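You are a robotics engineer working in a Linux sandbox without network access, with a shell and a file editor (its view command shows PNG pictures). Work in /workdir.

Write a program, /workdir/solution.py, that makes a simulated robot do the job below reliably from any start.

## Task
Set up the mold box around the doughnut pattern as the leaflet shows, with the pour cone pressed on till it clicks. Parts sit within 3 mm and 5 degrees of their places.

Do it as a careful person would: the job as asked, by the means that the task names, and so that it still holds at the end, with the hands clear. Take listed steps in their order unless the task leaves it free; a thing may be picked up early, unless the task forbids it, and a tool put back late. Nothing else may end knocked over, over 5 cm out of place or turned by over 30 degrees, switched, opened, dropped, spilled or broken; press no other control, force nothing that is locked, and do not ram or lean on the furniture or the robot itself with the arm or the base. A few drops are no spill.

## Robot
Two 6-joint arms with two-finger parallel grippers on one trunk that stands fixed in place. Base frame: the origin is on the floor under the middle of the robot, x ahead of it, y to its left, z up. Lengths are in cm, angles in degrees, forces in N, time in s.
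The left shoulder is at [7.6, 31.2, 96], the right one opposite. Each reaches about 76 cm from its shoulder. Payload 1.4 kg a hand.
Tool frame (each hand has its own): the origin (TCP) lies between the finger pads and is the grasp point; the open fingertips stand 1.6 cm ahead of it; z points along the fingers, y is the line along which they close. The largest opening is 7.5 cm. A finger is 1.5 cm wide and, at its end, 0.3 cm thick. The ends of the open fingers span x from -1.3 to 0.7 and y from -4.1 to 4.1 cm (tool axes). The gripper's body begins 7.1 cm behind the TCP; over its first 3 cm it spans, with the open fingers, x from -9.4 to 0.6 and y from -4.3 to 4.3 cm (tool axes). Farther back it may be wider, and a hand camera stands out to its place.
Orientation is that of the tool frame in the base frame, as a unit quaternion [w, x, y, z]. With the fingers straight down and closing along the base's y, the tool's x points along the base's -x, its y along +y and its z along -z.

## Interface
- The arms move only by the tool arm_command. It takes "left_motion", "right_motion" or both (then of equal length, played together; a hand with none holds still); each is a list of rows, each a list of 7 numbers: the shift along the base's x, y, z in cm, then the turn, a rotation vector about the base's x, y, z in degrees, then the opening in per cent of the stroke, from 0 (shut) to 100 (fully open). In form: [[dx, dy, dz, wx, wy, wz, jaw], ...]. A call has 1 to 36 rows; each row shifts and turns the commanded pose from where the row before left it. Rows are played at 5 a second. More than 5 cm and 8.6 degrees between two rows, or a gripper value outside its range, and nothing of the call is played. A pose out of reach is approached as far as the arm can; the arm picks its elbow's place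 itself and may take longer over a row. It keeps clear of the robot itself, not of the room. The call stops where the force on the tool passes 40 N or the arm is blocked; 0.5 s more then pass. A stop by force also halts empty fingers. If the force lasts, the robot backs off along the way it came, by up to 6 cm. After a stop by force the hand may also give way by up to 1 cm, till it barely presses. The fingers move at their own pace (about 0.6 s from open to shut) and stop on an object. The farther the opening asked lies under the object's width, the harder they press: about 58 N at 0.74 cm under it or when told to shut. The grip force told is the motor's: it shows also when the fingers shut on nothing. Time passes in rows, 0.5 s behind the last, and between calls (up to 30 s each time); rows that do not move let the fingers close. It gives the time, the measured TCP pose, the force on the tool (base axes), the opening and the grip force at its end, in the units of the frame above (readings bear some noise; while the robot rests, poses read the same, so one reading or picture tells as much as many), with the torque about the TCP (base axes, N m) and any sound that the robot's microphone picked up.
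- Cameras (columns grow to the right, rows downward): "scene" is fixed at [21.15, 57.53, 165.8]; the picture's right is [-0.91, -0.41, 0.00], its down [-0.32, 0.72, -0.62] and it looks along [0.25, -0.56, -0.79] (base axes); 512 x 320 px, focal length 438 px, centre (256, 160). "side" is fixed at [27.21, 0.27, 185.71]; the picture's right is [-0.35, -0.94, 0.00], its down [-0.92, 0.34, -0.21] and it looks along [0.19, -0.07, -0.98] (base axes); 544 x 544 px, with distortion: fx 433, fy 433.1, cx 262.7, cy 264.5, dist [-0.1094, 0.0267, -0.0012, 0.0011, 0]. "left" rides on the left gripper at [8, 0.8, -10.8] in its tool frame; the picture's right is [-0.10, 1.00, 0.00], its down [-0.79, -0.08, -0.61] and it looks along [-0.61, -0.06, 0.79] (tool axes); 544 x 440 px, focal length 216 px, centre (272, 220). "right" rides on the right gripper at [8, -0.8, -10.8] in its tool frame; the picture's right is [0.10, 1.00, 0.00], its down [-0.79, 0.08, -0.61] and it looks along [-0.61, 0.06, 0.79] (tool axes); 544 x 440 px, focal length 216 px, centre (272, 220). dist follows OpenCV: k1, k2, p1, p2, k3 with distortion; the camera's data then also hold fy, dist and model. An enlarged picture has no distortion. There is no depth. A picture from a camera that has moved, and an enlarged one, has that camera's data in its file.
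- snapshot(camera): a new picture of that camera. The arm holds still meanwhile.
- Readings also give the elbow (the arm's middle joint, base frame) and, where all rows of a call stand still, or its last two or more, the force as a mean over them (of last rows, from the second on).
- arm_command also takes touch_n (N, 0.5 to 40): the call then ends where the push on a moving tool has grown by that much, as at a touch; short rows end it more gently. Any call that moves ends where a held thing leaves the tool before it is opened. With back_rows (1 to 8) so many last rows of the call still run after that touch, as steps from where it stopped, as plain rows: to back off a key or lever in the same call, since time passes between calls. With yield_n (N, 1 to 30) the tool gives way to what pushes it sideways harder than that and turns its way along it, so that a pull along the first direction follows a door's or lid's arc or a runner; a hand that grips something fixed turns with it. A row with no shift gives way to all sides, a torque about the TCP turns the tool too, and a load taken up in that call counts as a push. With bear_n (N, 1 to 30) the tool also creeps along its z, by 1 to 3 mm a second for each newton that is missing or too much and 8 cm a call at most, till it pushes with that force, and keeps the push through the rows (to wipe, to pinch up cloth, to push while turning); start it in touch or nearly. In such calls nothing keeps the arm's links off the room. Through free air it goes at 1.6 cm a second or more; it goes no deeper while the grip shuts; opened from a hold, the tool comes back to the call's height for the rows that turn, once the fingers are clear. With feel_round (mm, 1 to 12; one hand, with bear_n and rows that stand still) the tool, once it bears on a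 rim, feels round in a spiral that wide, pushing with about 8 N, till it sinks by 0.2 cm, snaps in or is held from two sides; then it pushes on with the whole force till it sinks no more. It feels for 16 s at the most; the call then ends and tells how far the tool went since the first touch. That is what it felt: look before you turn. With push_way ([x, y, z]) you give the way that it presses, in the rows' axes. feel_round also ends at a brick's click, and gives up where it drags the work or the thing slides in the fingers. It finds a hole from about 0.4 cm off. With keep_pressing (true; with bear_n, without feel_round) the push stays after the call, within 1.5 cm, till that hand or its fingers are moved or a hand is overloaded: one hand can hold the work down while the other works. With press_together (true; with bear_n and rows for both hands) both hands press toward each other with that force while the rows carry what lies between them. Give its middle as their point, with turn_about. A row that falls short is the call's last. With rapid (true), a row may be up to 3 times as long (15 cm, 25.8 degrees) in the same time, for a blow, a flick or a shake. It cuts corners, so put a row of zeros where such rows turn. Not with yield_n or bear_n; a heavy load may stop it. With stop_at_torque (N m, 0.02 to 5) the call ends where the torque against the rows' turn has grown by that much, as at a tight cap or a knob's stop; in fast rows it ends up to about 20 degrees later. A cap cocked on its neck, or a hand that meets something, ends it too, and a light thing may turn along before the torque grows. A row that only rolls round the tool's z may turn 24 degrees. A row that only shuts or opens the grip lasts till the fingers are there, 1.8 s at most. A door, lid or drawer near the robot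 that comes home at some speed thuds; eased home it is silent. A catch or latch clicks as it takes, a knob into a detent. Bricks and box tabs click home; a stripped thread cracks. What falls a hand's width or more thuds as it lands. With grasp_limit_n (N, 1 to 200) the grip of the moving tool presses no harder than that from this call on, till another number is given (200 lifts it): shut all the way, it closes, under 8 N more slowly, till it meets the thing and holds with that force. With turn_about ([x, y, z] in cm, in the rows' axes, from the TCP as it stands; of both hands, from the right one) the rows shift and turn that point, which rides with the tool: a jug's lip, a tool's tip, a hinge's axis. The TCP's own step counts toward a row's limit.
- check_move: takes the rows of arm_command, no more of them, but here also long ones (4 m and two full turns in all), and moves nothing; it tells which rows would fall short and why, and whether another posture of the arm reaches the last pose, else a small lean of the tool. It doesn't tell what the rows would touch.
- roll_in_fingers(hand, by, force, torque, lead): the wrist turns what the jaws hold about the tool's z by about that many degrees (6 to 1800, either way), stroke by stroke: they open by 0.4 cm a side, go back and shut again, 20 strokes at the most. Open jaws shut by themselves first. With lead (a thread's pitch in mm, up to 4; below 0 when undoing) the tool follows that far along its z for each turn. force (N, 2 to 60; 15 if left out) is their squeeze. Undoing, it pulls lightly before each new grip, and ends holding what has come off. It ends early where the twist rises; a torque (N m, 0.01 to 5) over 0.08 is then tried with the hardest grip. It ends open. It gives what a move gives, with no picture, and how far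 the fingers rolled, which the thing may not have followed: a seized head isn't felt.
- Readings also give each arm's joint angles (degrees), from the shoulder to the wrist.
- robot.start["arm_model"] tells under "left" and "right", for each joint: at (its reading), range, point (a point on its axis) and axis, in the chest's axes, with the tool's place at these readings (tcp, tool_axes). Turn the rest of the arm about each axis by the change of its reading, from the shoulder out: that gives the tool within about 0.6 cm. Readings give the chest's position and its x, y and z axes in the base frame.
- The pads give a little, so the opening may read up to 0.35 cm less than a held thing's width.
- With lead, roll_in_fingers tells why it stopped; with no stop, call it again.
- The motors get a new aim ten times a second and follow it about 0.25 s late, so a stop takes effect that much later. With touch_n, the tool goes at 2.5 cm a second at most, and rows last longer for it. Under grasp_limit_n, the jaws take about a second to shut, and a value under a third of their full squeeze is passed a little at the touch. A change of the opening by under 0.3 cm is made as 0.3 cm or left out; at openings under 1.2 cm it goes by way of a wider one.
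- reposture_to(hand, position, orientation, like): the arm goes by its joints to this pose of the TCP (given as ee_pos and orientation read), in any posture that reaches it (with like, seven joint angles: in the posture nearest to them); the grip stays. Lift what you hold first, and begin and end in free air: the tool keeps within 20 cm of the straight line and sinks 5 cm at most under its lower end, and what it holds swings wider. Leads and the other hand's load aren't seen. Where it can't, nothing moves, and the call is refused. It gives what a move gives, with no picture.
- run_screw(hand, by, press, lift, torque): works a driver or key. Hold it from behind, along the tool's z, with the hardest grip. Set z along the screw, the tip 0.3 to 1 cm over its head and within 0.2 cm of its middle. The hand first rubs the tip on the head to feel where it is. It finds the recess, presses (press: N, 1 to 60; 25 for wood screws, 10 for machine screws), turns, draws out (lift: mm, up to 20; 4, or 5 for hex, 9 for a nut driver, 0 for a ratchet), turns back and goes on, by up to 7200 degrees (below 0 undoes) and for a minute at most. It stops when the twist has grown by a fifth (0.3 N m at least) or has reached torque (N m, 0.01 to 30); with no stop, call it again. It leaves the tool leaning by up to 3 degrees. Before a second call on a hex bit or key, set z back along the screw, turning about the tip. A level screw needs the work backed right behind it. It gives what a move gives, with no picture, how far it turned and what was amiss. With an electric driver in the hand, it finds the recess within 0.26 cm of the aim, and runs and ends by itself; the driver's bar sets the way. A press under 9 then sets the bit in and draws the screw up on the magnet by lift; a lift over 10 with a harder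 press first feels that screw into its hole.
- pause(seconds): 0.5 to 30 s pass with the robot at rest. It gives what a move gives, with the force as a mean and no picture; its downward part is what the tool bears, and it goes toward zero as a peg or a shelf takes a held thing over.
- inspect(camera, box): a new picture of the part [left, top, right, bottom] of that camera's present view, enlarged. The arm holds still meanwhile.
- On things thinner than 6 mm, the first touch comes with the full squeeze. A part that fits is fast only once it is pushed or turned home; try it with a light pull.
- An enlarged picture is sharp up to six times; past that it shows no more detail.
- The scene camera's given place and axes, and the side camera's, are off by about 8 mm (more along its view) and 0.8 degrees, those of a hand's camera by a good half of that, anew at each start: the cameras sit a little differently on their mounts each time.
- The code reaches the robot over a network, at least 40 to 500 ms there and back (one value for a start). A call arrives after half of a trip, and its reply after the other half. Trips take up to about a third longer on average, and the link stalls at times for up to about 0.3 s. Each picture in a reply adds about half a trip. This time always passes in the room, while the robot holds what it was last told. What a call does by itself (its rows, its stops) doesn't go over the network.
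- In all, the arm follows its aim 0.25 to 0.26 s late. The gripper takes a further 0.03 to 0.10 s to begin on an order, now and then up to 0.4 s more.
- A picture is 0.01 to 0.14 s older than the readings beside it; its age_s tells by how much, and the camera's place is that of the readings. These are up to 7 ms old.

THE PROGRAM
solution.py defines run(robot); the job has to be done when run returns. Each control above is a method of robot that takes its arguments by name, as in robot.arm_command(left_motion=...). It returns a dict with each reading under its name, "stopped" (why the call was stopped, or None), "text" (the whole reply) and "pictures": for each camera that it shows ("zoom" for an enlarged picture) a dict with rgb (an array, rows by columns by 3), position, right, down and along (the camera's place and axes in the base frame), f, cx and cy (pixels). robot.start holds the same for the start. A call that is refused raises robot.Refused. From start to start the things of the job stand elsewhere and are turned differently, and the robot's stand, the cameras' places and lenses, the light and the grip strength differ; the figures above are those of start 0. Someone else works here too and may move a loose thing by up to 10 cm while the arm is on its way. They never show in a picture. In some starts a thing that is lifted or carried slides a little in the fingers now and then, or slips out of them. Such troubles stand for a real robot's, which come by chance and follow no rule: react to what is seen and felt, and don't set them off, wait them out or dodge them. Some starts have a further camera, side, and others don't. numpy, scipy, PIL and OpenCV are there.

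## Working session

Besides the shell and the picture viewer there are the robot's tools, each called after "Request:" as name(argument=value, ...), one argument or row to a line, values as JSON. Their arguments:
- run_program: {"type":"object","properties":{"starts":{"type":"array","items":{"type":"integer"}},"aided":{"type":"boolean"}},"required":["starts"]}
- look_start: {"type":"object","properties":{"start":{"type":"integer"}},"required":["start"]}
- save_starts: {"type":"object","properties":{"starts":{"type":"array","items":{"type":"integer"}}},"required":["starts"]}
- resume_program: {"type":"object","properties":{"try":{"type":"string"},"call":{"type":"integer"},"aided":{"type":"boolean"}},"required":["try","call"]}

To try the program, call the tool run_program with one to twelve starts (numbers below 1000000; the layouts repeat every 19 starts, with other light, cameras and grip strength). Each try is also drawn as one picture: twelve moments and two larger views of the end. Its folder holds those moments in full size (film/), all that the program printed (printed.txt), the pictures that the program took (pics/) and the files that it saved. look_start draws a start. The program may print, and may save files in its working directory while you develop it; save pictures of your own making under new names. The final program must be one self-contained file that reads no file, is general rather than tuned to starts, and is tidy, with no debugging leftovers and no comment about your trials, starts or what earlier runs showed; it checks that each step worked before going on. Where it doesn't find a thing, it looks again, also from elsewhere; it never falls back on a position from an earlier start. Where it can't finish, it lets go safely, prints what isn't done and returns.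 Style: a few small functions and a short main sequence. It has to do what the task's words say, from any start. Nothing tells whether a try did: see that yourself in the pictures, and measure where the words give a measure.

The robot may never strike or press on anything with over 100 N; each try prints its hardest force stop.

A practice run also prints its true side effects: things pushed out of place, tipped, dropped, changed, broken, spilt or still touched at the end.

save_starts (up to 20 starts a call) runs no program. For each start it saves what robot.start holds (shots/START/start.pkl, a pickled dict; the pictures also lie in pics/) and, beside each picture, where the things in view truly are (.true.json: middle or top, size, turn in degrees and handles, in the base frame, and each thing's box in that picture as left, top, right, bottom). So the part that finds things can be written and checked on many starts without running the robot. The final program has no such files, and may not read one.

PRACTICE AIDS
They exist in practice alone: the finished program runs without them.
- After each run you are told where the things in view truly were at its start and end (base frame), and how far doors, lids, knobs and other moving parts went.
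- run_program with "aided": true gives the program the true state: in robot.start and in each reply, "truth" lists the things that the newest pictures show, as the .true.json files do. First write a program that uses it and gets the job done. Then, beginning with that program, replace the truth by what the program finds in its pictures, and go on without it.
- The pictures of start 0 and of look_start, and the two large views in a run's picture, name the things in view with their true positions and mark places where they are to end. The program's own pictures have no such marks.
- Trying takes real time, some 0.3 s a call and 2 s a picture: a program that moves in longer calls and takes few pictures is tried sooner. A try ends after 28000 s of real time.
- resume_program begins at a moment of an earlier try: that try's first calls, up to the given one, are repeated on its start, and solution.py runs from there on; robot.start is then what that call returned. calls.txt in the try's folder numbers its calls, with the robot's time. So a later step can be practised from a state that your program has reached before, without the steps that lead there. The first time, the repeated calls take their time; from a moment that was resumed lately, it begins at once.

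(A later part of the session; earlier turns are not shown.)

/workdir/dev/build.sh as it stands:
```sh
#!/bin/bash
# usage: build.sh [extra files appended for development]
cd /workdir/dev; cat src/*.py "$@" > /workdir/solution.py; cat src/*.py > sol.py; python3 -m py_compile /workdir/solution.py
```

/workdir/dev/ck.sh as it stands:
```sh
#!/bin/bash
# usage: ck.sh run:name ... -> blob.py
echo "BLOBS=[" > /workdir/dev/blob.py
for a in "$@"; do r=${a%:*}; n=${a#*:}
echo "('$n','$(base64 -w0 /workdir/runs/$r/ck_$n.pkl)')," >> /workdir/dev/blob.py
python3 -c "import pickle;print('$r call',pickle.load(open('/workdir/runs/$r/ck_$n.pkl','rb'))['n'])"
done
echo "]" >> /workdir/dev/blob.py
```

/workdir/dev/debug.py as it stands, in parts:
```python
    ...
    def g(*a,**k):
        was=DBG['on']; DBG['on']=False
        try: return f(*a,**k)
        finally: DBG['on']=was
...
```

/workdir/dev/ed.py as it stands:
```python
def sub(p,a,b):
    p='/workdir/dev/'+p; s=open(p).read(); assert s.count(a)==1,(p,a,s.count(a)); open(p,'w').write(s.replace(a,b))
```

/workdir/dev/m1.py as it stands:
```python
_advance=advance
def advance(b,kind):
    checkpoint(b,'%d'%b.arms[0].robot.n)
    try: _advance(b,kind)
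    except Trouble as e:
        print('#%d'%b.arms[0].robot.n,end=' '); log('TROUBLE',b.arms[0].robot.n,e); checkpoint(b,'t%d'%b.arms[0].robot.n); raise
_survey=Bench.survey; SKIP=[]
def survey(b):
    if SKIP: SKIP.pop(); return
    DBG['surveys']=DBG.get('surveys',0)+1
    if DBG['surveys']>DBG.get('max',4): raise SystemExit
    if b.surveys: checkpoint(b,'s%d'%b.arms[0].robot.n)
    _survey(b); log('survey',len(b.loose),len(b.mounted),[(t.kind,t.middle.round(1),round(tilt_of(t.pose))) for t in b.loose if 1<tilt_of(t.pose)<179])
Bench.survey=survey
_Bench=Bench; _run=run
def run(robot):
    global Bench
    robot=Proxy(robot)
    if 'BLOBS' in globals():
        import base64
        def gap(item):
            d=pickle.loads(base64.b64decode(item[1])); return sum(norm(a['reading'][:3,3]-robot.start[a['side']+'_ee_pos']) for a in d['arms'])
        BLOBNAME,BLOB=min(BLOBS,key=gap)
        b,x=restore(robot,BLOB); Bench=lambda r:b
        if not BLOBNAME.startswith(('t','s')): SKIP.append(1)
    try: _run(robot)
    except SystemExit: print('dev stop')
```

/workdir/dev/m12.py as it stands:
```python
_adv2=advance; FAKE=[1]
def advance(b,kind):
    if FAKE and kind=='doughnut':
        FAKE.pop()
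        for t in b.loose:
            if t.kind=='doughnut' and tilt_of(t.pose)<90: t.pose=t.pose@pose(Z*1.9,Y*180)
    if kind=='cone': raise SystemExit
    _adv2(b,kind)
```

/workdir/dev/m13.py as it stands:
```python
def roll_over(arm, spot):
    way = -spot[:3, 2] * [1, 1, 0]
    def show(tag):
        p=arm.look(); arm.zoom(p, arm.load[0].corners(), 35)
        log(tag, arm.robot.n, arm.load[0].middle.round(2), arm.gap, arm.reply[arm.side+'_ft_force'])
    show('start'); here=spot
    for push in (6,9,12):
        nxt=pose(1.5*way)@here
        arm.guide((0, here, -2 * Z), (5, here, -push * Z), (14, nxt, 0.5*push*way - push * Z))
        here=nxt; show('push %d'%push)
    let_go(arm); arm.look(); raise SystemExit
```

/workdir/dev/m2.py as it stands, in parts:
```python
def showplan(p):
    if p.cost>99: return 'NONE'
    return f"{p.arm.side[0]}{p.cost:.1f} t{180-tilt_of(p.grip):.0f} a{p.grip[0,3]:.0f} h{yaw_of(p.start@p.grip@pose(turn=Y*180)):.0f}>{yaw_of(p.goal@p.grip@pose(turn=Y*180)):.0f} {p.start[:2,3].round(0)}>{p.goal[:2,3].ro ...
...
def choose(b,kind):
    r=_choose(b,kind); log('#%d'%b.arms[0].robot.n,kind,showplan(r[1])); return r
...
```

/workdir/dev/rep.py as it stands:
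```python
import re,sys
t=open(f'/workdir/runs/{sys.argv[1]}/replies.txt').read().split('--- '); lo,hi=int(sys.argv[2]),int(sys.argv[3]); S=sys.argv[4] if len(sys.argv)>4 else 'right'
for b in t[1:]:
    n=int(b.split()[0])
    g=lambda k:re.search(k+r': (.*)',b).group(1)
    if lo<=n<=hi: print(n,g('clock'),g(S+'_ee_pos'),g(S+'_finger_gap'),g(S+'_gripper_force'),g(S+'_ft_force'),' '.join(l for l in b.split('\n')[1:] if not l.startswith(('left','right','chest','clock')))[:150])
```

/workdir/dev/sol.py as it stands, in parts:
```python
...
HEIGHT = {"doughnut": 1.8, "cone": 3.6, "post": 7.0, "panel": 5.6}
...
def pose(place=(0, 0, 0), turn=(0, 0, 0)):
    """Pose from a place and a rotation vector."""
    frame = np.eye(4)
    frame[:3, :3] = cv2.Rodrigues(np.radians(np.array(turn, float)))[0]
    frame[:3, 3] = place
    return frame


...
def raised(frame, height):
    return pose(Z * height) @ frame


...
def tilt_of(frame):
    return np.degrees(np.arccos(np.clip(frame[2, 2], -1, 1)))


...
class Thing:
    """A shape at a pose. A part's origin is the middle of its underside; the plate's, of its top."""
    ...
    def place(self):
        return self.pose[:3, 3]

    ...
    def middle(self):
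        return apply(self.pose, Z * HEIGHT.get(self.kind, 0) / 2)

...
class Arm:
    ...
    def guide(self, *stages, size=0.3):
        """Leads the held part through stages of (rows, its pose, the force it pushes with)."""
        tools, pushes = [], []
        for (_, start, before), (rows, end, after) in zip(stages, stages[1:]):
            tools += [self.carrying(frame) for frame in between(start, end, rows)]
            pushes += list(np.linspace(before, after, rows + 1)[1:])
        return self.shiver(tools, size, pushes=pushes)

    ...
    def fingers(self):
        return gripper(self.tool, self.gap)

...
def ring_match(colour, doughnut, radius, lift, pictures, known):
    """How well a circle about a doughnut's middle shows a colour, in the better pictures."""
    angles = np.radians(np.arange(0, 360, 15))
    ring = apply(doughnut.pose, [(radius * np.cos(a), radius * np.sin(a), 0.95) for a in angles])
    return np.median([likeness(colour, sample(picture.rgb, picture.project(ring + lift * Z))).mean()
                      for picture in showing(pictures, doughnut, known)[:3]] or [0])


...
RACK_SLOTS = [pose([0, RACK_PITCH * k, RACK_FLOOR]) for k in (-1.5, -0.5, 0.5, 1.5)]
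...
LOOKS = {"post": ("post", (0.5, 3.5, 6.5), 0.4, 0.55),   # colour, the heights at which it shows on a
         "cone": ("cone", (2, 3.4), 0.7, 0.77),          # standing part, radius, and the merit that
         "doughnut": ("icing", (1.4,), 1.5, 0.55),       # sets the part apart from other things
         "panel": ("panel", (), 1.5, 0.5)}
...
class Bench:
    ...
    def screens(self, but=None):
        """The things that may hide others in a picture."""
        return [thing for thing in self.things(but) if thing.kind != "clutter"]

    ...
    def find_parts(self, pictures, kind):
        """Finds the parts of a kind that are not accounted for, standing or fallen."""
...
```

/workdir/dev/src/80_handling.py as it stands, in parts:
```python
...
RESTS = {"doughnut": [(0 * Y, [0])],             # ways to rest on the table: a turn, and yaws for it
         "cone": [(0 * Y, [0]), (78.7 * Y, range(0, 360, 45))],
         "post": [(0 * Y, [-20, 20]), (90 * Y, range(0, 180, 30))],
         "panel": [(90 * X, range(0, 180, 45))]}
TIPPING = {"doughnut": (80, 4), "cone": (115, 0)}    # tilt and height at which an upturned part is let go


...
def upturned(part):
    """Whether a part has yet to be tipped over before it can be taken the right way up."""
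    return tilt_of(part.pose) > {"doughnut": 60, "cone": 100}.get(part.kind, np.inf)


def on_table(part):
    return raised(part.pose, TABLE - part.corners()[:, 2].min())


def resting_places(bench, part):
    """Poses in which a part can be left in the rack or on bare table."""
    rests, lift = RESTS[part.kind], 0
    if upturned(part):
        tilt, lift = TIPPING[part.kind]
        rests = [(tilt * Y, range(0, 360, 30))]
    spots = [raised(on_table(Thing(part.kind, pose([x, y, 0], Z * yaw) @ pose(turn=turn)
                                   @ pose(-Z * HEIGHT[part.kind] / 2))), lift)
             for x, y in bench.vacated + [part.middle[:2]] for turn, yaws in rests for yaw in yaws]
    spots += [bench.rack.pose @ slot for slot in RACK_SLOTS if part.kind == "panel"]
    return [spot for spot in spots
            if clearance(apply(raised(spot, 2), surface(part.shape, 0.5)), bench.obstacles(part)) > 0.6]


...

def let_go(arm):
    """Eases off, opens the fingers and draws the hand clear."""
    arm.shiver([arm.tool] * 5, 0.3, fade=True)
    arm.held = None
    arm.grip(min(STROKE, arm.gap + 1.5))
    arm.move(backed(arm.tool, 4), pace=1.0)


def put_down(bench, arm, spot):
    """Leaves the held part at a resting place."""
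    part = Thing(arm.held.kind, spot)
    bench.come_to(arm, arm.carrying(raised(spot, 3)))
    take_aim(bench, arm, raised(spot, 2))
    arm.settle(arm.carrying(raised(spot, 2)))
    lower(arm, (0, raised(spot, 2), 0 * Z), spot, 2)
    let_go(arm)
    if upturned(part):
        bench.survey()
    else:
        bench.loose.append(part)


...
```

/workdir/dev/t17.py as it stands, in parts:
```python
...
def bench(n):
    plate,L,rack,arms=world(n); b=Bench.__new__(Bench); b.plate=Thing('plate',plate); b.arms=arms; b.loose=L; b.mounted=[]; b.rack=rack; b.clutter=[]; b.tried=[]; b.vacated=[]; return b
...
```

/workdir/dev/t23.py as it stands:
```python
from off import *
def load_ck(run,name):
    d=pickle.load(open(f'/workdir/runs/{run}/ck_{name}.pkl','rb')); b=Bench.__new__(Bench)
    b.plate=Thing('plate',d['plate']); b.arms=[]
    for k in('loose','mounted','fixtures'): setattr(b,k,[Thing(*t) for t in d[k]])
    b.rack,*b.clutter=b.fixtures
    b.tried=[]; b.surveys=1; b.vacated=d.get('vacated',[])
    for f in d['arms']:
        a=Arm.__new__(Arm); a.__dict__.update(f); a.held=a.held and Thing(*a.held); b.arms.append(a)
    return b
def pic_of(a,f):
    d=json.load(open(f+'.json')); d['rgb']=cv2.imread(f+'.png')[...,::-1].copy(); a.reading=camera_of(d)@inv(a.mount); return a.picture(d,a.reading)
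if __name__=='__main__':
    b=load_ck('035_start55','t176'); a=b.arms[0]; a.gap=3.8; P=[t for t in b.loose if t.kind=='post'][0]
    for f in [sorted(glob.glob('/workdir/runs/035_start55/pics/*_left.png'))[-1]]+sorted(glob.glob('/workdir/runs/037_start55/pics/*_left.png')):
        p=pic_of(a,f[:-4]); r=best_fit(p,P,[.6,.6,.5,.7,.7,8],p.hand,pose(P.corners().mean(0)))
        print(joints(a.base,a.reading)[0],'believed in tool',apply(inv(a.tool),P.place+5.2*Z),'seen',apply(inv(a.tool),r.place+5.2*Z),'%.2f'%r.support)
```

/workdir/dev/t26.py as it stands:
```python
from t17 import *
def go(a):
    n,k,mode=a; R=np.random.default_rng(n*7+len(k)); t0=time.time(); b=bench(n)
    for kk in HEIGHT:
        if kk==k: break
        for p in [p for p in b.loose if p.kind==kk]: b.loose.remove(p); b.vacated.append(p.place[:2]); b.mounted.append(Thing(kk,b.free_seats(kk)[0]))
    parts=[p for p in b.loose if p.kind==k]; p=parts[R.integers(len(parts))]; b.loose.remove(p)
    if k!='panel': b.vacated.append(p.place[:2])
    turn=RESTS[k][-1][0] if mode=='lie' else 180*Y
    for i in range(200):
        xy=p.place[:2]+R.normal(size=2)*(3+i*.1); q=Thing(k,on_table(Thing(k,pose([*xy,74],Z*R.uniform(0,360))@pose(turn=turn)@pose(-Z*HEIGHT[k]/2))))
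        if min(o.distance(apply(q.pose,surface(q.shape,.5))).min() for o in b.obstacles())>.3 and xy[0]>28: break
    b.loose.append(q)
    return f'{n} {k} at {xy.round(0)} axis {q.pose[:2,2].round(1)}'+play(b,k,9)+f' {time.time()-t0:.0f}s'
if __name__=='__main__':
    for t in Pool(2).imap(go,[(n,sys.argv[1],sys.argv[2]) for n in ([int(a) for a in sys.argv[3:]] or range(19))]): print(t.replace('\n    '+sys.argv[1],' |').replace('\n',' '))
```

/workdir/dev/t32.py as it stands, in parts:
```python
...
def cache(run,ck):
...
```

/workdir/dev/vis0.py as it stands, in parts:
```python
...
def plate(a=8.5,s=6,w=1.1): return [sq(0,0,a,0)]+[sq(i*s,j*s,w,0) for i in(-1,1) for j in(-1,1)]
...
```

View /workdir/runs/056_start82/film.png

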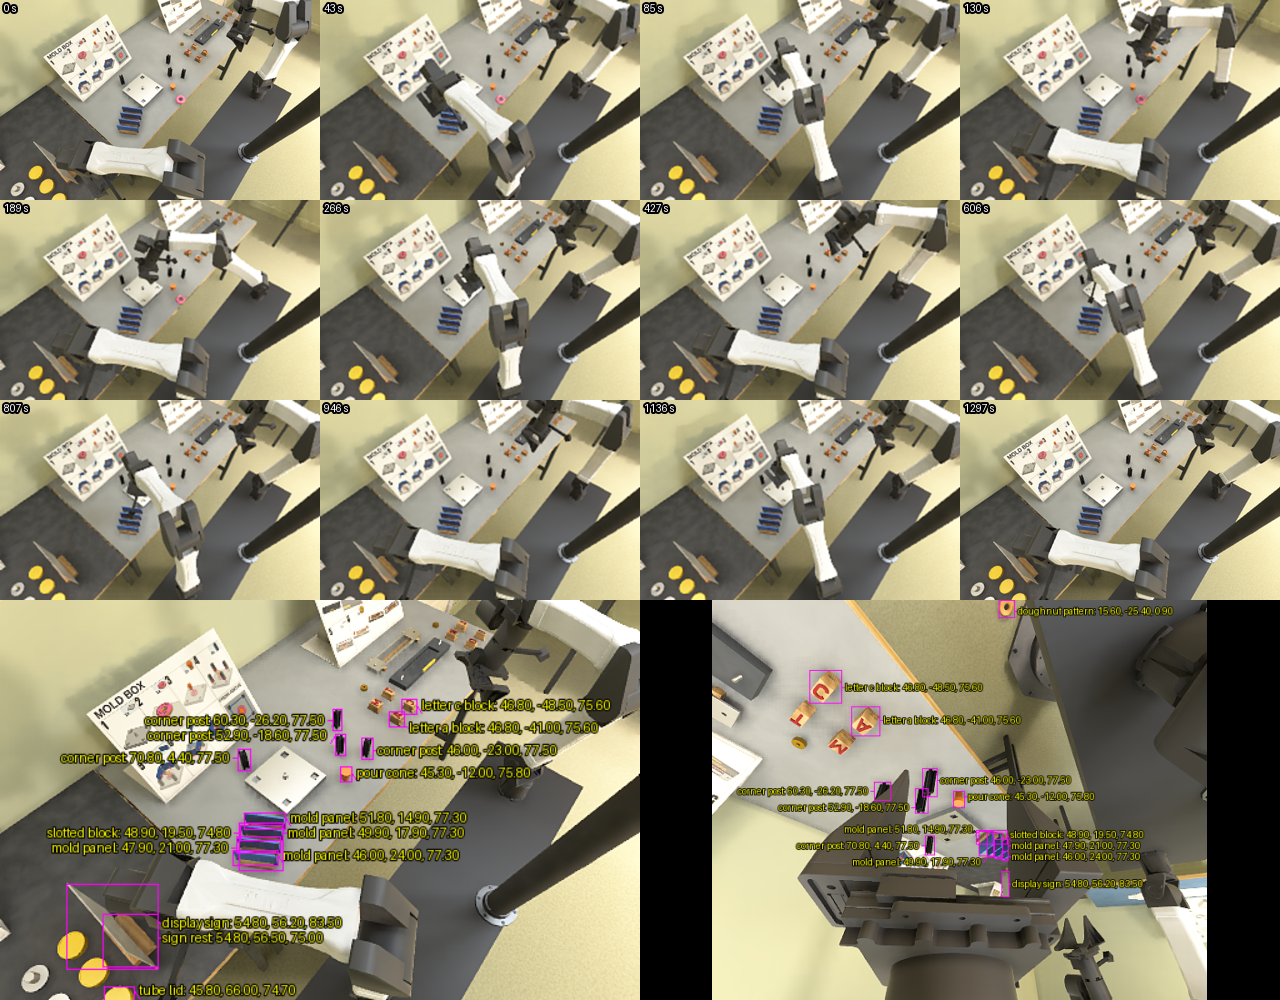

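```bash
cd /workdir/dev; export OMP_NUM_THREADS=1; python3 - <<'E'
from ed import sub
sub('src/80_handling.py','''TIPPING = {"doughnut": (80, 4), "cone": (115, 0)}    # tilt and height at which an upturned part is let go
''','''ON_EDGE = [pose(turn=Z * angle) @ pose([11, y, 2], Y * 105) @ pose(-Z * HEIGHT["doughnut"] / 2)
           for angle in (0, 90, 180, 270) for y in (-3, 0, 3)]       # the doughnut, beside the plate
''')
sub('src/80_handling.py','''    """Poses in which a part can be left in the rack or on bare table."""
    rests, lift = RESTS[part.kind], 0
    if upturned(part):
        tilt, lift = TIPPING[part.kind]
        rests = [(tilt * Y, range(0, 360, 30))]
    spots = [raised(on_table(Thing(part.kind, pose([x, y, 0], Z * yaw) @ pose(turn=turn)
                                   @ pose(-Z * HEIGHT[part.kind] / 2))), lift)
             for x, y in bench.vacated + [part.middle[:2]] for turn, yaws in rests for yaw in yaws]
    spots += [bench.rack.pose @ slot for slot in RACK_SLOTS if part.kind == "panel"]
''','''    """Poses in which a part can be left in the rack or on bare table, or from which it is tipped over."""
    rests = [(115 * Y, range(0, 360, 30))] if upturned(part) else RESTS[part.kind]
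    spots = [on_table(Thing(part.kind, pose([x, y, 0], Z * yaw) @ pose(turn=turn)
                            @ pose(-Z * HEIGHT[part.kind] / 2)))
             for x, y in bench.vacated + [part.middle[:2]] for turn, yaws in rests for yaw in yaws]
    if part.kind == "panel":
        spots += [bench.rack.pose @ slot for slot in RACK_SLOTS]
    if part.kind == "doughnut" and upturned(part):
        spots = [bench.plate.pose @ spot for spot in ON_EDGE]
''')
sub('src/80_handling.py','''def put_down(bench, arm, spot):''','''def roll_over(arm, spot):
    """Draws the doughnut on edge over the plate's rim, which swings it icing up between the fingers."""
    way = -spot[:3, 2] * [1, 1, 0]
    arm.guide((0, spot, 0 * Z), (8, pose(1.5 * way) @ spot, 2 * way),
              (22, pose(6.2 * way) @ spot, way - Z))


def put_down(bench, arm, spot):''')
sub('src/80_handling.py','''    let_go(arm)
    if upturned(part):''','''    if part.kind == "doughnut" and upturned(part):
        roll_over(arm, spot)
    let_go(arm)
    if upturned(part):''')
E
./build.sh; timeout 570 python3 t26.py doughnut inv | cut -c1-200; ./build.sh debug.py m2.py blob.py m1.py m12.py
```

```text
0 doughnut at [ 38. -29.] axis [-0.  0.] r17.7 t150 a-0 h10>-33 [ 38. -29.]>[63.  8.] RELAY 1s
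1 doughnut at [ 36. -17.] axis [-0. -0.] l8.7 t150 a-0 h-169>-90 [ 36. -17.]>[ 45. -10.] RELAY 2s
2 doughnut at [ 38. -33.] axis [0. 0.] r15.5 t150 a-0 h32>0 [ 38. -33.]>[ 58. -12.] RELAY 2s
3 doughnut at [ 39. -33.] axis [-0. -0.] r15.6 t150 a-0 h-38>0 [ 39. -33.]>[58. -2.] RELAY 2s
4 doughnut at [ 50. -28.] axis [ 0. -0.] r15.8 t140 a1 h7>90 [ 50. -28.]>[ 48. -20.] RELAY 1s
5 doughnut at [ 38. -13.] axis [0. 0.] r8.6 t145 a-1 h-98>106 [ 38. -13.]>[45. 11.] RELAY 2s
6 doughnut at [ 38. -10.] axis [-0. -0.] r16.3 t150 a-0 h92>108 [ 38. -10.]>[55. 11.] RELAY 2s
7 doughnut at [ 29. -22.] axis [ 0. -0.] r7.9 t150 a-0 h108>108 [ 29. -22.]>[51. 16.] RELAY 2s
8 doughnut at [ 40. -29.] axis [0. 0.] r15.9 t150 a-0 h39>-18 [ 40. -29.]>[63.  2.] RELAY 1s
9 doughnut at [52. -7.] axis [ 0. -0.]     FAIL the doughnut is out of reach 1s
10 doughnut at [ 40. -26.] axis [-0. -0.] r15.8 t150 a-0 h-38>108 [ 40. -26.]>[50. 16.] RELAY 1s
11 doughnut at [ 38. -15.] axis [-0.  0.] r10.0 t150 a-0 h77>123 [ 38. -15.]>[51. 21.] RELAY 2s
12 doughnut at [ 54. -16.] axis [ 0. -0.]     FAIL the doughnut is out of reach 1s
13 doughnut at [ 41. -25.] axis [-0. -0.] r8.7 t145 a-1 h64>119 [ 41. -25.]>[53. 16.] RELAY 2s
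14 doughnut at [40.  4.] axis [0. 0.] l9.5 t150 a-0 h-121>-90 [40.  4.]>[50. -5.] RELAY 2s
15 doughnut at [ 60. -22.] axis [0. 0.] r17.6 t150 a-0 h127>123 [ 60. -22.]>[50. 21.] RELAY 1s
16 doughnut at [35. 20.] axis [-0.  0.] r11.2 t150 a-0 h-60>90 [35. 20.]>[45. 11.] RELAY 2s
17 doughnut at [ 45. -21.] axis [-0.  0.] r16.0 t150 a-0 h-57>108 [ 45. -21.]>[50. 16.] RELAY 1s
18 doughnut at [ 55. -24.] axis [-0. -0.] r16.9 t145 a-1 h-104>106 [ 55. -24.]>[55.  1.] RELAY 1s
```

Request:
resume_program(
  try="044_start82",
  call=72,
)

```text
start 82: the program ran to its end; ended at 1241 s after 338 calls; force stops 0; side effects: none; picture: runs/057_start82/film.png
truly, at the start (base frame, cm): doughnut pattern middle [37.0, -8.7, 74.9], turned 12.0 degrees; corner post middle [70.8, 4.4, 77.5], turned -114.0 degrees; corner post middle [60.3, -26.2, 77.5], turned -176.0 degrees; corner post middle [46.0, -23.0, 77.5], turned 17.0 degrees; corner post middle [52.9, -18.6, 77.5], turned 67.0 degrees; mold panel middle [46.0, 24.0, 77.3], turned 33.0 degrees; mold panel middle [47.9, 21.0, 77.3], turned 33.0 degrees; mold panel middle [49.9, 17.9, 77.3], turned 33.0 degrees; mold panel middle [51.8, 14.9, 77.3], turned 33.0 degrees; pour cone middle [45.3, -12.0, 75.8], turned 102.0 degrees; letter c block middle [46.8, -48.5, 75.6], turned -90.0 degrees; letter a block middle [46.8, -41.0, 75.6], turned -90.0 degrees; display sign middle [54.8, 56.2, 83.5], turned 180.0 degrees; tube lid middle [45.8, 66.0, 74.7], turned 180.0 degrees; letter t block middle [55.3, -48.5, 75.6], turned -90.0 degrees; sign rest middle [54.8, 56.5, 75.0], turned -90.0 degrees
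truly, at the end (base frame, cm): doughnut pattern middle [61.6, -5.2, 77.1], turned -58.0 degrees; corner post middle [70.8, 4.4, 77.5], turned -114.0 degrees; corner post middle [60.3, -26.2, 77.5], turned -176.0 degrees; corner post middle [46.0, -23.0, 77.5], turned 17.0 degrees; corner post middle [52.9, -18.6, 77.5], turned 67.0 degrees; mold panel middle [46.0, 24.0, 77.3], turned 33.0 degrees; mold panel middle [47.9, 21.0, 77.3], turned 33.0 degrees; mold panel middle [49.9, 17.9, 77.3], turned 33.0 degrees; mold panel middle [51.8, 14.9, 77.3], turned 33.0 degrees; pour cone middle [45.3, -12.0, 75.8], turned 102.0 degrees; display sign middle [54.8, 56.2, 83.5], turned 180.0 degrees; letter a block middle [46.8, -41.0, 75.6], turned -90.0 degrees; letter c block middle [46.8, -48.5, 75.6], turned -90.0 degrees; sign rest middle [54.8, 56.5, 75.0], turned -90.0 degrees; tube lid middle [45.8, 66.0, 74.7], turned 180.0 degrees; slotted block middle [48.9, 19.5, 74.8], turned -57.0 degrees
#169 Setback: the doughnut is out of reach.
#252 Setback: the doughnut is out of reach.
#330 Setback: the doughnut is out of reach.
#409 Setback: the doughnut is out of reach.
dev stop
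```

```bash
cd /workdir/dev; cat ../runs/057_start82/log.txt | head -20; python3 rep.py 057_start82 84 99 left | cut -c1-120;  python3 rep.py 057_start82 84 99 right | cut -c1-120
```

```text
#72 doughnut l12.7 t150 a-0 h-149>-117 [ 38. -10.]>[62. -9.] RELAY
    align sighting 0.3 False
  seen (array([0.32, 0.76, 0.16]), '0.94')
    align sighting 0.3 False
  seen (array([-0.07, -0.04,  0.11]), '0.94')
    align take_aim 0.12 False
    align take_aim 0.4 [-0.3  0.1  0.2  0.7 -0.1  0.5]
  letgo z 78.80
survey 10 0 []
TROUBLE 169 the doughnut is out of reach
survey 10 0 []
TROUBLE 252 the doughnut is out of reach
survey 10 0 []
TROUBLE 330 the doughnut is out of reach
survey 10 0 []
TROUBLE 409 the doughnut is out of reach
84 224.9 [36.3, -8.47, 76.72] 5.46 2.6 [0.7, -3.5, 0.4] 
85 226.5 [36.34, -8.49, 79.16] 5.46 2.4 [2.7, -5.5, -2.1] 
86 231.6 [59.85, -9.3, 82.13] 5.46 3.1 [0.8, -1.3, 0.2] 
87 232.6 [59.87, -9.34, 81.2] 5.46 2.7 [-0.4, 0.2, 1.0] 
88 236.1 [59.83, -9.4, 81.06] 5.46 2.6 [2.1, -0.7, -0.6] 
89 239.5 [59.73, -9.35, 80.9] 5.46 3.3 [5.1, -2.6, -0.6] 
90 242.9 [59.99, -9.56, 81.6] 5.46 3.6 [-2.2, 1.3, 0.7] 
93 247.1 [60.3, -9.53, 81.04] 5.46 3.4 [-5.4, 3.8, 0.6] 
94 250.6 [60.09, -9.42, 80.83] 5.46 3.2 [1.5, -1.2, 0.1] 
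95 254.0 [60.26, -9.49, 80.89] 5.46 2.9 [1.5, -1.3, 0.0] 
96 256.4 [59.87, -9.33, 79.44] 5.46 3.2 [1.6, 0.2, 0.2] 
97 258.9 [59.79, -9.3, 78.31] 5.46 2.7 [-5.9, 4.5, -0.1] 
98 266.0 [60.45, -4.03, 79.27] 5.42 2.6 [-1.5, -0.5, 1.2] 
99 268.0 [60.5, -4.31, 79.45] 5.42 3.1 [-3.1, 1.7, 0.5] 
84 224.9 [24.16, -38.93, 101.63] 7.5 0.1 [0.8, 0.1, 0.5] 
85 226.5 [24.16, -38.93, 101.63] 7.5 0.1 [1.5, 0.0, 0.6] 
86 231.6 [24.16, -38.93, 101.63] 7.5 0.0 [-0.2, 0.2, 0.5] 
87 232.6 [24.16, -38.93, 101.63] 7.5 0.0 [0.7, -0.3, 0.2] 
88 236.1 [24.16, -38.92, 101.63] 7.5 0.2 [1.2, 1.0, -0.5] 
89 239.5 [24.16, -38.92, 101.63] 7.5 0.0 [0.4, 0.8, 1.0] 
90 242.9 [24.16, -38.92, 101.63] 7.5 0.1 [0.0, -0.3, -0.2] 
93 247.1 [24.16, -38.92, 101.63] 7.5 0.1 [0.4, -0.1, 1.0] 
94 250.6 [24.16, -38.92, 101.63] 7.5 0.0 [0.9, 0.2, 0.0] 
95 254.0 [24.16, -38.92, 101.63] 7.5 0.1 [-0.4, 0.2, 0.4] 
96 256.4 [24.15, -38.91, 101.63] 7.5 0.1 [1.1, -0.1, -0.3] 
97 258.9 [24.15, -38.92, 101.63] 7.5 0.0 [-0.4, 0.3, -0.5] 
98 266.0 [24.15, -38.91, 101.64] 7.5 0.1 [-0.2, 0.7, 0.3] 
99 268.0 [24.15, -38.91, 101.64] 7.5 0.1 [0.1, 1.2, -0.2] 
```

View /workdir/runs/057_start82/film/11_1241s.png

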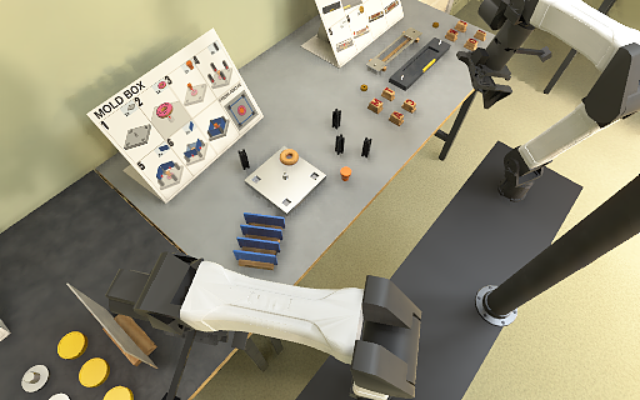

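```bash
cd /workdir/dev; export OMP_NUM_THREADS=1; cat t17.py | head -30; cat > t36.py <<'E'
from t17 import *
def go(n):
    b=bench(n); p=[p for p in b.loose if p.kind=='doughnut'][0]; b.vacated.append(p.place[:2]); out=[]
    for ang in (0,90,180,270):
        p.pose=b.plate.pose@pose(turn=Z*ang)@pose([4.8,3,0])
        try: out.append(showplan(choose(b,'doughnut')[1])[:10])
        except Trouble: out.append('NONE')
    return n,out
if __name__=='__main__':
    for t in Pool(2).imap(go,[0,1,2,6,7,11,15,18]): print(t)
E
python3 t36.py; ./ck.sh 043_start72:t85 2>/dev/null || ls ../runs/043_start72/ck*; cat m2.py | grep -n SKIP
```

```text
from off import *
import sys
from multiprocessing import Pool
exec(open('m2.py').read().split('_choose')[0])
def bench(n):
    plate,L,rack,arms=world(n); b=Bench.__new__(Bench); b.plate=Thing('plate',plate); b.arms=arms; b.loose=L; b.mounted=[]; b.rack=rack; b.clutter=[]; b.tried=[]; b.vacated=[]; return b
def play(b,k,limit=4,every=False):
    txt=''; n=0
    while b.free_seats(k) and n<9:
        n+=1
        try: part,p=choose(b,k)
        except Trouble as e: return txt+'\n    FAIL '+str(e)
        b.loose.remove(part); (b.mounted if p.stages else b.loose).append(Thing(k,p.goal))
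        if upturned(part): return txt+' '+showplan(p)
        if part.corners()[:,2].min()<74.2: b.vacated.append(part.middle[:2])
        if p.cost>limit or not p.stages or 1<tilt_of(part.pose)<179: txt+='\n    '+k+' '+showplan(p)+' tilt %.0f>%.0f'%(tilt_of(part.pose),tilt_of(p.goal))
    return txt+('\n    LOOP' if n>=9 else '')
def go(n):
    t0=time.time(); b=bench(n); txt=f'{n} {PLATES[n]}'
    for k in ('doughnut','cone','post','panel'): txt+=play(b,k)
    return txt+f' {time.time()-t0:.0f}s'
if __name__=='__main__':
    for t in Pool(2).map(go,[int(a) for a in sys.argv[1:]] or range(19)): print(t)
(0, ['l1.5 t25 a', 'l1.1 t20 a', 'l1.1 t20 a', 'l1.7 t30 a'])
(1, ['l1.2 t20 a', 'l1.0 t15 a', 'r1.0 t20 a', 'l1.4 t25 a'])
(2, ['r1.0 t20 a', 'r1.4 t10 a', 'r1.0 t10 a', 'r1.3 t10 a'])
(6, ['l2.7 t40 a', 'l2.1 t35 a', 'r2.0 t35 a', 'l2.8 t45 a'])
(7, ['l1.1 t15 a', 'l0.9 t15 a', 'l1.2 t20 a', 'l1.0 t20 a'])
(11, ['l1.1 t15 a', 'l1.0 t10 a', 'l1.1 t20 a', 'l1.0 t15 a'])
(15, ['l1.1 t20 a', 'l1.0 t15 a', 'l1.1 t20 a', 'l1.4 t25 a'])
(18, ['r2.3 t35 a', 'r2.5 t35 a', 'r1.4 t25 a', 'r2.3 t30 a'])
```

```bash
cd /workdir/dev; ./build.sh debug.py m2.py blob.py m1.py m12.py; sed -i 's/FAKE=\[1\]/FAKE=[]/' /workdir/solution.py; head -c 60 blob.py
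```

```text
BLOBS=[
('t85',''),
]
```

Request:
resume_program(
  try="043_start72",
  call=85,
)

```text
start 72: the program crashed; ended at 243 s after 0 calls; force stops 0; side effects: none; picture: runs/058_start72/film.png
truly, at the start (base frame, cm): doughnut pattern middle [55.5, -23.9, 74.9], turned 28.0 degrees; corner post middle [67.5, 9.5, 77.5], turned 147.0 degrees; corner post middle [48.3, -11.1, 77.5], turned 7.0 degrees; corner post middle [34.7, -10.6, 77.5], turned 40.0 degrees; corner post middle [47.8, -4.2, 77.5], turned 97.0 degrees; mold panel middle [55.2, 38.3, 77.3], turned -36.0 degrees; mold panel middle [53.1, 35.4, 77.3], turned -36.0 degrees; mold panel middle [51.0, 32.5, 77.3], turned -36.0 degrees; mold panel middle [48.9, 29.6, 77.3], turned -36.0 degrees; pour cone middle [68.8, -12.4, 75.8], turned -64.0 degrees; letter a block middle [41.8, -31.0, 75.6], turned -90.0 degrees; display sign middle [49.8, 66.2, 83.5], turned 180.0 degrees; letter m block middle [50.3, -31.0, 75.6], turned -90.0 degrees; letter c block middle [41.8, -38.5, 75.6], turned -90.0 degrees; mold base middle [52.8, 10.5, 76.5], turned -90.0 degrees; sign rest middle [49.8, 66.5, 75.0], turned -90.0 degrees
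truly, at the end (base frame, cm): doughnut pattern middle [50.1, -7.4, 74.9], turned 73.0 degrees; corner post middle [67.5, 9.5, 77.5], turned 147.0 degrees; corner post middle [48.2, -11.3, 77.5], turned 7.0 degrees; corner post middle [34.7, -10.6, 77.5], turned 40.0 degrees; corner post middle [47.5, -3.9, 77.5], turned 103.0 degrees; mold panel middle [55.2, 38.3, 77.3], turned -36.0 degrees; mold panel middle [53.1, 35.4, 77.3], turned -36.0 degrees; mold panel middle [51.0, 32.5, 77.3], turned -36.0 degrees; mold panel middle [48.9, 29.6, 77.3], turned -36.0 degrees; pour cone middle [68.8, -12.4, 75.8], turned -64.0 degrees; letter c block middle [41.8, -38.5, 75.6], turned -90.0 degrees; letter a block middle [41.8, -31.0, 75.6], turned -90.0 degrees; letter t block middle [50.3, -38.5, 75.6], turned -90.0 degrees; slotted block middle [52.0, 34.0, 74.8], turned -126.0 degrees; letter m block middle [50.3, -31.0, 75.6], turned -90.0 degrees; display sign middle [49.8, 66.2, 83.5], turned 180.0 degrees
Traceback (most recent call last):
  File "solution.py", line 1704, in run
    BLOBNAME,BLOB=min(BLOBS,key=gap)
                  ~~~^^^^^^^^^^^^^^^
  File "solution.py", line 1703, in gap
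    d=pickle.loads(base64.b64decode(item[1])); return sum(norm(a['reading'][:3,3]-robot.start[a['side']+'_ee_pos']) for a in d['arms'])
EOFError: Ran out of input
```

```bash
cd /workdir/dev; ./build.sh debug.py m2.py m1.py m12.py; sed -i 's/FAKE=\[1\]/FAKE=[]/' /workdir/solution.py
```

```text
(no output)
```

Request:
resume_program(
  try="043_start72",
  call=85,
)

```text
start 72: the program crashed; ended at 243 s after 0 calls; force stops 0; side effects: none; picture: runs/059_start72/film.png
truly, at the start (base frame, cm): doughnut pattern middle [55.5, -23.9, 74.9], turned 28.0 degrees; corner post middle [67.5, 9.5, 77.5], turned 147.0 degrees; corner post middle [48.3, -11.1, 77.5], turned 7.0 degrees; corner post middle [34.7, -10.6, 77.5], turned 40.0 degrees; corner post middle [47.8, -4.2, 77.5], turned 97.0 degrees; mold panel middle [55.2, 38.3, 77.3], turned -36.0 degrees; mold panel middle [53.1, 35.4, 77.3], turned -36.0 degrees; mold panel middle [51.0, 32.5, 77.3], turned -36.0 degrees; mold panel middle [48.9, 29.6, 77.3], turned -36.0 degrees; pour cone middle [68.8, -12.4, 75.8], turned -64.0 degrees; letter a block middle [41.8, -31.0, 75.6], turned -90.0 degrees; display sign middle [49.8, 66.2, 83.5], turned 180.0 degrees; letter m block middle [50.3, -31.0, 75.6], turned -90.0 degrees; letter c block middle [41.8, -38.5, 75.6], turned -90.0 degrees; mold base middle [52.8, 10.5, 76.5], turned -90.0 degrees; sign rest middle [49.8, 66.5, 75.0], turned -90.0 degrees
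truly, at the end (base frame, cm): doughnut pattern middle [50.1, -7.4, 74.9], turned 73.0 degrees; corner post middle [67.5, 9.5, 77.5], turned 147.0 degrees; corner post middle [48.2, -11.3, 77.5], turned 7.0 degrees; corner post middle [34.7, -10.6, 77.5], turned 40.0 degrees; corner post middle [47.5, -3.9, 77.5], turned 103.0 degrees; mold panel middle [55.2, 38.3, 77.3], turned -36.0 degrees; mold panel middle [53.1, 35.4, 77.3], turned -36.0 degrees; mold panel middle [51.0, 32.5, 77.3], turned -36.0 degrees; mold panel middle [48.9, 29.6, 77.3], turned -36.0 degrees; pour cone middle [68.8, -12.4, 75.8], turned -64.0 degrees; letter c block middle [41.8, -38.5, 75.6], turned -90.0 degrees; letter a block middle [41.8, -31.0, 75.6], turned -90.0 degrees; letter t block middle [50.3, -38.5, 75.6], turned -90.0 degrees; slotted block middle [52.0, 34.0, 74.8], turned -126.0 degrees; letter m block middle [50.3, -31.0, 75.6], turned -90.0 degrees; display sign middle [49.8, 66.2, 83.5], turned 180.0 degrees
Traceback (most recent call last):
  File "solution.py", line 1704, in run
    try: _run(robot)
         ~~~~^^^^^^^
  File "solution.py", line 1574, in run
    bench = Bench(robot)
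  File "solution.py", line 1070, in __init__
    self.arms = [Arm(robot, side) for side in ("left", "right")]
                 ~~~^^^^^^^^^^^^^
  File "solution.py", line 494, in __init__
    self.mount = inv(self.reading) @ camera_of(robot.start["pictures"][side])
                                               ~~~~~~~~~~~~~~~~~~~~~~~^^^^^^
KeyError: 'left'
```

```bash
cd /workdir/dev; ./ck.sh 052_start72:s85; ./build.sh debug.py m2.py blob.py m1.py m12.py; sed -i 's/FAKE=\[1\]/FAKE=[]/' /workdir/solution.py; wc -c blob.py
```

```text
052_start72 call 85
15974 blob.py
```

Request:
resume_program(
  try="043_start72",
  call=85,
)

```text
start 72: the program ran to its end; ended at 1202 s after 316 calls; force stops 0; side effects: none; picture: runs/060_start72/film.png
truly, at the start (base frame, cm): doughnut pattern middle [55.5, -23.9, 74.9], turned 28.0 degrees; corner post middle [67.5, 9.5, 77.5], turned 147.0 degrees; corner post middle [48.3, -11.1, 77.5], turned 7.0 degrees; corner post middle [34.7, -10.6, 77.5], turned 40.0 degrees; corner post middle [47.8, -4.2, 77.5], turned 97.0 degrees; mold panel middle [55.2, 38.3, 77.3], turned -36.0 degrees; mold panel middle [53.1, 35.4, 77.3], turned -36.0 degrees; mold panel middle [51.0, 32.5, 77.3], turned -36.0 degrees; mold panel middle [48.9, 29.6, 77.3], turned -36.0 degrees; pour cone middle [68.8, -12.4, 75.8], turned -64.0 degrees; letter a block middle [41.8, -31.0, 75.6], turned -90.0 degrees; display sign middle [49.8, 66.2, 83.5], turned 180.0 degrees; letter m block middle [50.3, -31.0, 75.6], turned -90.0 degrees; letter c block middle [41.8, -38.5, 75.6], turned -90.0 degrees; mold base middle [52.8, 10.5, 76.5], turned -90.0 degrees; sign rest middle [49.8, 66.5, 75.0], turned -90.0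 degrees
truly, at the end (base frame, cm): doughnut pattern middle [51.1, 14.6, 77.1], turned 86.0 degrees; corner post middle [67.5, 9.5, 77.5], turned 147.0 degrees; corner post middle [48.4, -11.1, 77.5], turned 2.0 degrees; corner post middle [34.7, -10.6, 77.5], turned 40.0 degrees; corner post middle [47.5, -3.9, 77.5], turned 103.0 degrees; mold panel middle [55.2, 38.3, 77.3], turned -36.0 degrees; mold panel middle [53.1, 35.4, 77.3], turned -36.0 degrees; mold panel middle [51.0, 32.5, 77.3], turned -36.0 degrees; mold panel middle [48.9, 29.6, 77.3], turned -36.0 degrees; pour cone middle [68.8, -12.4, 75.8], turned -64.0 degrees; letter c block middle [41.8, -38.5, 75.6], turned -90.0 degrees; letter a block middle [41.8, -31.0, 75.6], turned -90.0 degrees; slotted block middle [52.0, 34.0, 74.8], turned -126.0 degrees; letter t block middle [50.3, -38.5, 75.6], turned -90.0 degrees; display sign middle [49.8, 66.2, 83.5], turned 180.0 degrees; letter m block middle [50.3, -31.0, 75.6], turned -90.0 degrees
#159 Setback: the doughnut is not where it was.
#329 Setback: no doughnut was found.
#400 Setback: the doughnut is out of reach.
dev stop
```

```bash
cd /workdir/dev; cat ../runs/060_start72/log.txt | head -30; cat t25.py; cat t33.py
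```

```text
survey 10 0 [('doughnut', array([50.2, -6.9, 75.2]), 171)]
#150 doughnut l19.8 t140 a1 h-105>-74 [50. -7.]>[49. 21.] RELAY
    align come_to 0.3 False
  seen None
TROUBLE 159 the doughnut is not where it was
survey 10 0 []
#232 doughnut r18.4 t145 a-1 h-93>121 [51. -7.]>[49. 21.] RELAY
    align come_to 0.3 [ 0.3 -0.2 -0.1 -0.3 -0.3 -0.2]
  seen (array([-0.09, -0.1 ,  0.08]), '0.99')
  seen (array([ 0.  , -0.01,  0.1 ]), '0.96')
    align take_aim 0.12 [-0.5 -0.1 -0.  -0.1  0.4 -0.2]
  letgo z 78.87
survey 9 0 []
TROUBLE 329 no doughnut was found
survey 10 0 []
TROUBLE 400 the doughnut is out of reach
from t23 import *
import sys
def resurvey(run,ck,show=True):
    b=load_ck(run,ck); n=pickle.load(open(f'/workdir/runs/{run}/ck_{ck}.pkl','rb'))['n']
    calls=[l.split() for l in open(f'/workdir/runs/{run}/calls.txt')]
    skip=sum(c[-1] in('snapshot','inspect') for c in calls[:n])
    R=Replay(run); R.files=R.files[skip-(sum(c[-1] in('snapshot','inspect') for c in calls)-len(R.files)):]
    sol.Arm.travel=sol.Arm.settle=lambda *a,**k:None
    for a in b.arms: a.robot=R; a.gap=7.5; a.held=None
    keep={}
    if int(run[:3])<43: sol.Arm.see_fingertips=lambda *a:None
    _fp=sol.Bench.find_parts
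    def fp(s,pics,kind): keep['p']=pics; _fp(s,pics,kind)
    sol.Bench.find_parts=fp
    t0=time.time(); b.survey(); sol.Bench.find_parts=_fp
    odd=[t for t in b.loose if tilt_of(t.pose)>1]
    print(run,'%.0fs'%(time.time()-t0),b.plate.place,round(yaw_of(b.plate.pose)),[len(a.sightings) for a in b.arms],len(b.loose),len(b.mounted),[(t.kind,(t.middle-b.plate.place).round(1),round(tilt_of(t.pose)),t.pose[:3,2].round(2)) for t in odd])
    ims=[]
    for t in odd:
        for p in showing(keep['p'],t,b.screens(t))[:4]:
            im=draw(p,[t],p.hand,3); u=(p.project(t.middle)*3).astype(int); u=np.clip(u,180,np.array(im.shape[1::-1])-180); ims.append(im[u[1]-180:u[1]+180,u[0]-180:u[0]+180])
    return b,ims
if __name__=='__main__':
    _c=sol.confirm
    def confirm(g,*a):
        r=_c(g,*a)
        if os.environ.get('V'): print('   ',g.kind,g.middle.round(1),round(tilt_of(g.pose)),'%.2f'%r[0])
        return r
    sol.confirm=confirm; ims=[]
    for a in sys.argv[1:]: ims+=resurvey(*a.split(':'))[1]
    if ims: sheet(ims,'a',4)
from t32 import *
from multiprocessing import Pool
CASES=[l.split(':') for l in '039_start41:s174 040_start50:s180 041_start55:s* 043_start57:s230 043_start64:s* 044_start77:s104 044_start78:s354 043_start63:s* 043_start71:s* 043_start72:s85 043_start73:s370 044_start76:s* 049_start79:s307 049_start79:s474 049_start79:s558 050_start81:s358 050_start81:s433 050_start81:s507 051_start84:s290 051_start84:s490 051_start84:s604'.split()]
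CASES=[(r,os.path.basename(f)[3:-4]) for r,c in CASES for f in sorted(glob.glob(f'/workdir/runs/{r}/ck_{c}.pkl'))[:2]]
def go(c):
    try: b,P=cache(*c)
    except Exception as e: return '%s %r'%(c,e),[]
    t0=time.time(); R=[]; _c=sol.confirm
    def confirm(g,*a):
        r=_c(g,*a); R.append(r); return r
    sol.confirm=confirm; m=len(b.mounted)
    for k in LOOKS: b.find_parts(P,k)
    sol.confirm=_c
    odd=[t for t in b.loose if tilt_of(t.pose)>1 or t.place[2]>75]+b.mounted[m:]
    left=sum(len(b.free_seats(k)) for k in HEIGHT)-len(b.loose)
    mer=lambda t:max([r[0] for r in R if norm(r[1].middle-t.middle)<.5]+[0])
    false={}
    for v,t in R:
        if all(norm(t.middle-o.middle)>3 for o in b.loose+b.mounted if o.kind==t.kind): false[t.kind]=max(false.get(t.kind,(0,)),(round(float(v),2),*map(int,t.middle.round())))
    return '%s %s %.0fs missing %d %s other %s'%(*c,time.time()-t0,left,[(t.kind,t.middle.round(1),round(tilt_of(t.pose)),'%.2f'%mer(t)) for t in odd],false),sum([crops(P,[t],b,3) for t in odd],[])
if __name__=='__main__':
    ims=[]
    for t,i in Pool(2).imap(go,[c for c in CASES if not sys.argv[1:] or any(a in c[0] for a in sys.argv[1:])]): print(t.replace('array','')); ims+=i
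    sheet(ims,'a',9,(170,170))
```

View /workdir/runs/060_start72/film/11_1202s.png

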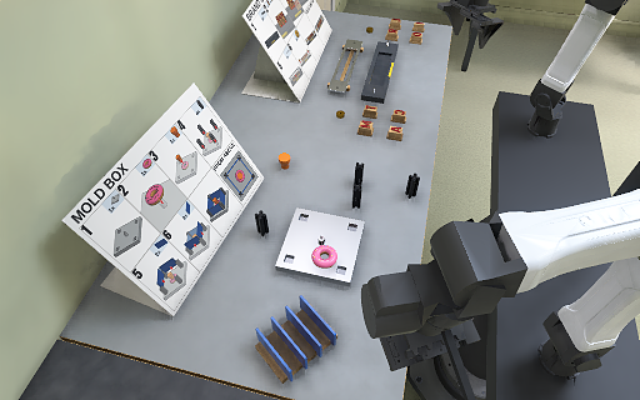

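```bash
cd /workdir/dev; export OMP_NUM_THREADS=1; ls ../runs/060_start72/ck_s*; cat t32.py | head -30; cat > t37.py <<'E'
from t32 import *
for ck in sys.argv[2:]:
    b,P=cache(sys.argv[1],ck)
    _c=sol.confirm
    def confirm(g,*a):
        r=_c(g,*a)
        if g.kind=='doughnut': print('   ',g.kind,g.middle.round(1),round(tilt_of(g.pose)),'%.2f'%r[0],r[1].middle.round(1),'ring %.2f'%ring_match('doughnut',r[1],2.4,0,P,b.screens()))
        return r
    sol.confirm=confirm
    for k in LOOKS: b.find_parts(P,k)
    sol.confirm=_c
    print(ck,b.plate.place,[(t.kind,t.middle.round(1),round(tilt_of(t.pose))) for t in b.loose])
E
python3 t37.py 060_start72 $(ls ../runs/060_start72/ck_s* | sed 's/.*ck_//;s/.pkl//' | sort -V | sed -n '3,4p')
```

```text
../runs/060_start72/ck_s160.pkl
../runs/060_start72/ck_s263.pkl
../runs/060_start72/ck_s330.pkl
../runs/060_start72/ck_s85.pkl
# caches the pictures of re-surveys, for work on the search
from t25 import *
def cache(run,ck):
    f=f'/tmp/sv_{run}_{ck}.pkl'
    if not os.path.exists(f):
        keep={}
        _fp=sol.Bench.find_parts
        def fp(s,pics,kind):
            if not keep:
                T=lambda L:[(t.kind,t.pose) for t in L]
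                keep.update(pics=[(p.data,p.camera,(p.data['rgb'][5,5]/p.rgb[5,5]),T(p.hand)) for p in pics],plate=s.plate.pose,rack=s.rack.pose,loose=T(s.loose),mounted=T(s.mounted))
        sol.Bench.find_parts=fp; resurvey(run,ck); sol.Bench.find_parts=_fp; pickle.dump(keep,open(f,'wb'))
    d=pickle.load(open(f,'rb')); b=Bench.__new__(Bench); T=lambda L:[Thing(*t) for t in L]
    b.plate=Thing('plate',d['plate']); b.rack=Thing('rack',d['rack']); b.loose=T(d['loose']); b.mounted=T(d['mounted']); b.clutter=[]
    return b,[Picture(a,c,g,T(h)) for a,c,g,h in d['pics']]
def crops(pics,things,b,n=8,t0=None):
    ims=[]; t=things[0]
    for p in showing(pics,t,[])[:n]:
        im=draw(p,things,p.hand,2); u=(p.project(t.middle)*2).astype(int); u=np.clip(u,150,np.array(im.shape[1::-1])-150); ims.append(im[u[1]-150:u[1]+150,u[0]-150:u[0]+150])
    return ims
if __name__=='__main__':
    ims=[]
    for (run,ck),(x,y) in ((('049_start79','s474'),(54.8,10.6)),(('050_start81','s358'),(58,28))):
        b,P=cache(run,ck); g=hunt('panel',x,y,P,b.screens()); print(g.middle,tilt_of(g.pose),b.rack.place); ims+=crops(P,[g,b.rack],b)
    sheet(ims,'a',4)
060_start72 12s [52.12 11.14 76.2 ] 2 [8, 7] 4 0 []
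    doughnut [51.5 15.8 74.9] 0 0.80 [51.7 15.5 74.9] ring 0.73
    doughnut [83.5  0.2 74.9] 0 0.00 [83.5  0.2 74.9] ring 0.00
    doughnut [51.8 20.5 74.9] 0 0.24 [52.2 16.9 74.9] ring 0.81
    doughnut [88.2  0.  74.9] 0 0.13 [88.   0.6 74.9] ring 0.00
    doughnut [53.8 11.5 74.9] 0 0.07 [53.7 11.6 74.9] ring 0.33
s263 [52.12 11.14 76.2 ] [('panel', array([47.5, 30.3, 77.3]), 0), ('panel', array([49.5, 33.3, 77.3]), 0), ('panel', array([51.5, 36.3, 77.3]), 0), ('panel', array([53.5, 39.3, 77.3]), 0), ('post', array([ 34.6, -10.5,  77.5]), 0), ('post', array([ 48.5, -10.4,  77.5]), 0), ('post', array([66.5, 10.8, 77.5]), 0), ('post', array([47.6, -3.3, 77.5]), 0), ('cone', array([ 69.1, -11.2,  75.8]), 0)]
060_start72 12s [52.18 11.04 76.2 ] 2 [8, 7] 4 0 []
    doughnut [51.2 15.8 74.9] 0 0.77 [51.8 15.3 74.9] ring 0.79
    doughnut [53.5 11.5 74.9] 0 0.46 [51.4 13.5 74.9] ring 0.50
    doughnut [51.5 20.5 74.9] 0 0.00 [51.6 19.7 74.9] ring 0.26
    doughnut [86.  -5.2 74.9] 0 0.11 [85.3 -5.2 74.9] ring 0.00
    doughnut [82.   3.2 74.9] 0 0.06 [83.2  2.2 74.9] ring 0.15
s330 [52.18 11.04 76.2 ] [('panel', array([47.5, 30. , 77.3]), 0), ('panel', array([49.5, 33. , 77.3]), 0), ('panel', array([51.5, 36. , 77.3]), 0), ('panel', array([53.5, 39. , 77.3]), 0), ('post', array([66.7, 10.6, 77.5]), 0), ('post', array([ 35.1, -10.8,  77.5]), 0), ('post', array([ 48.8, -10.8,  77.5]), 0), ('post', array([47.6, -3.6, 77.5]), 0), ('cone', array([ 68.8, -10.9,  75.8]), 0), ('doughnut', array([51.8, 15.3, 74.9]), 0)]
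```

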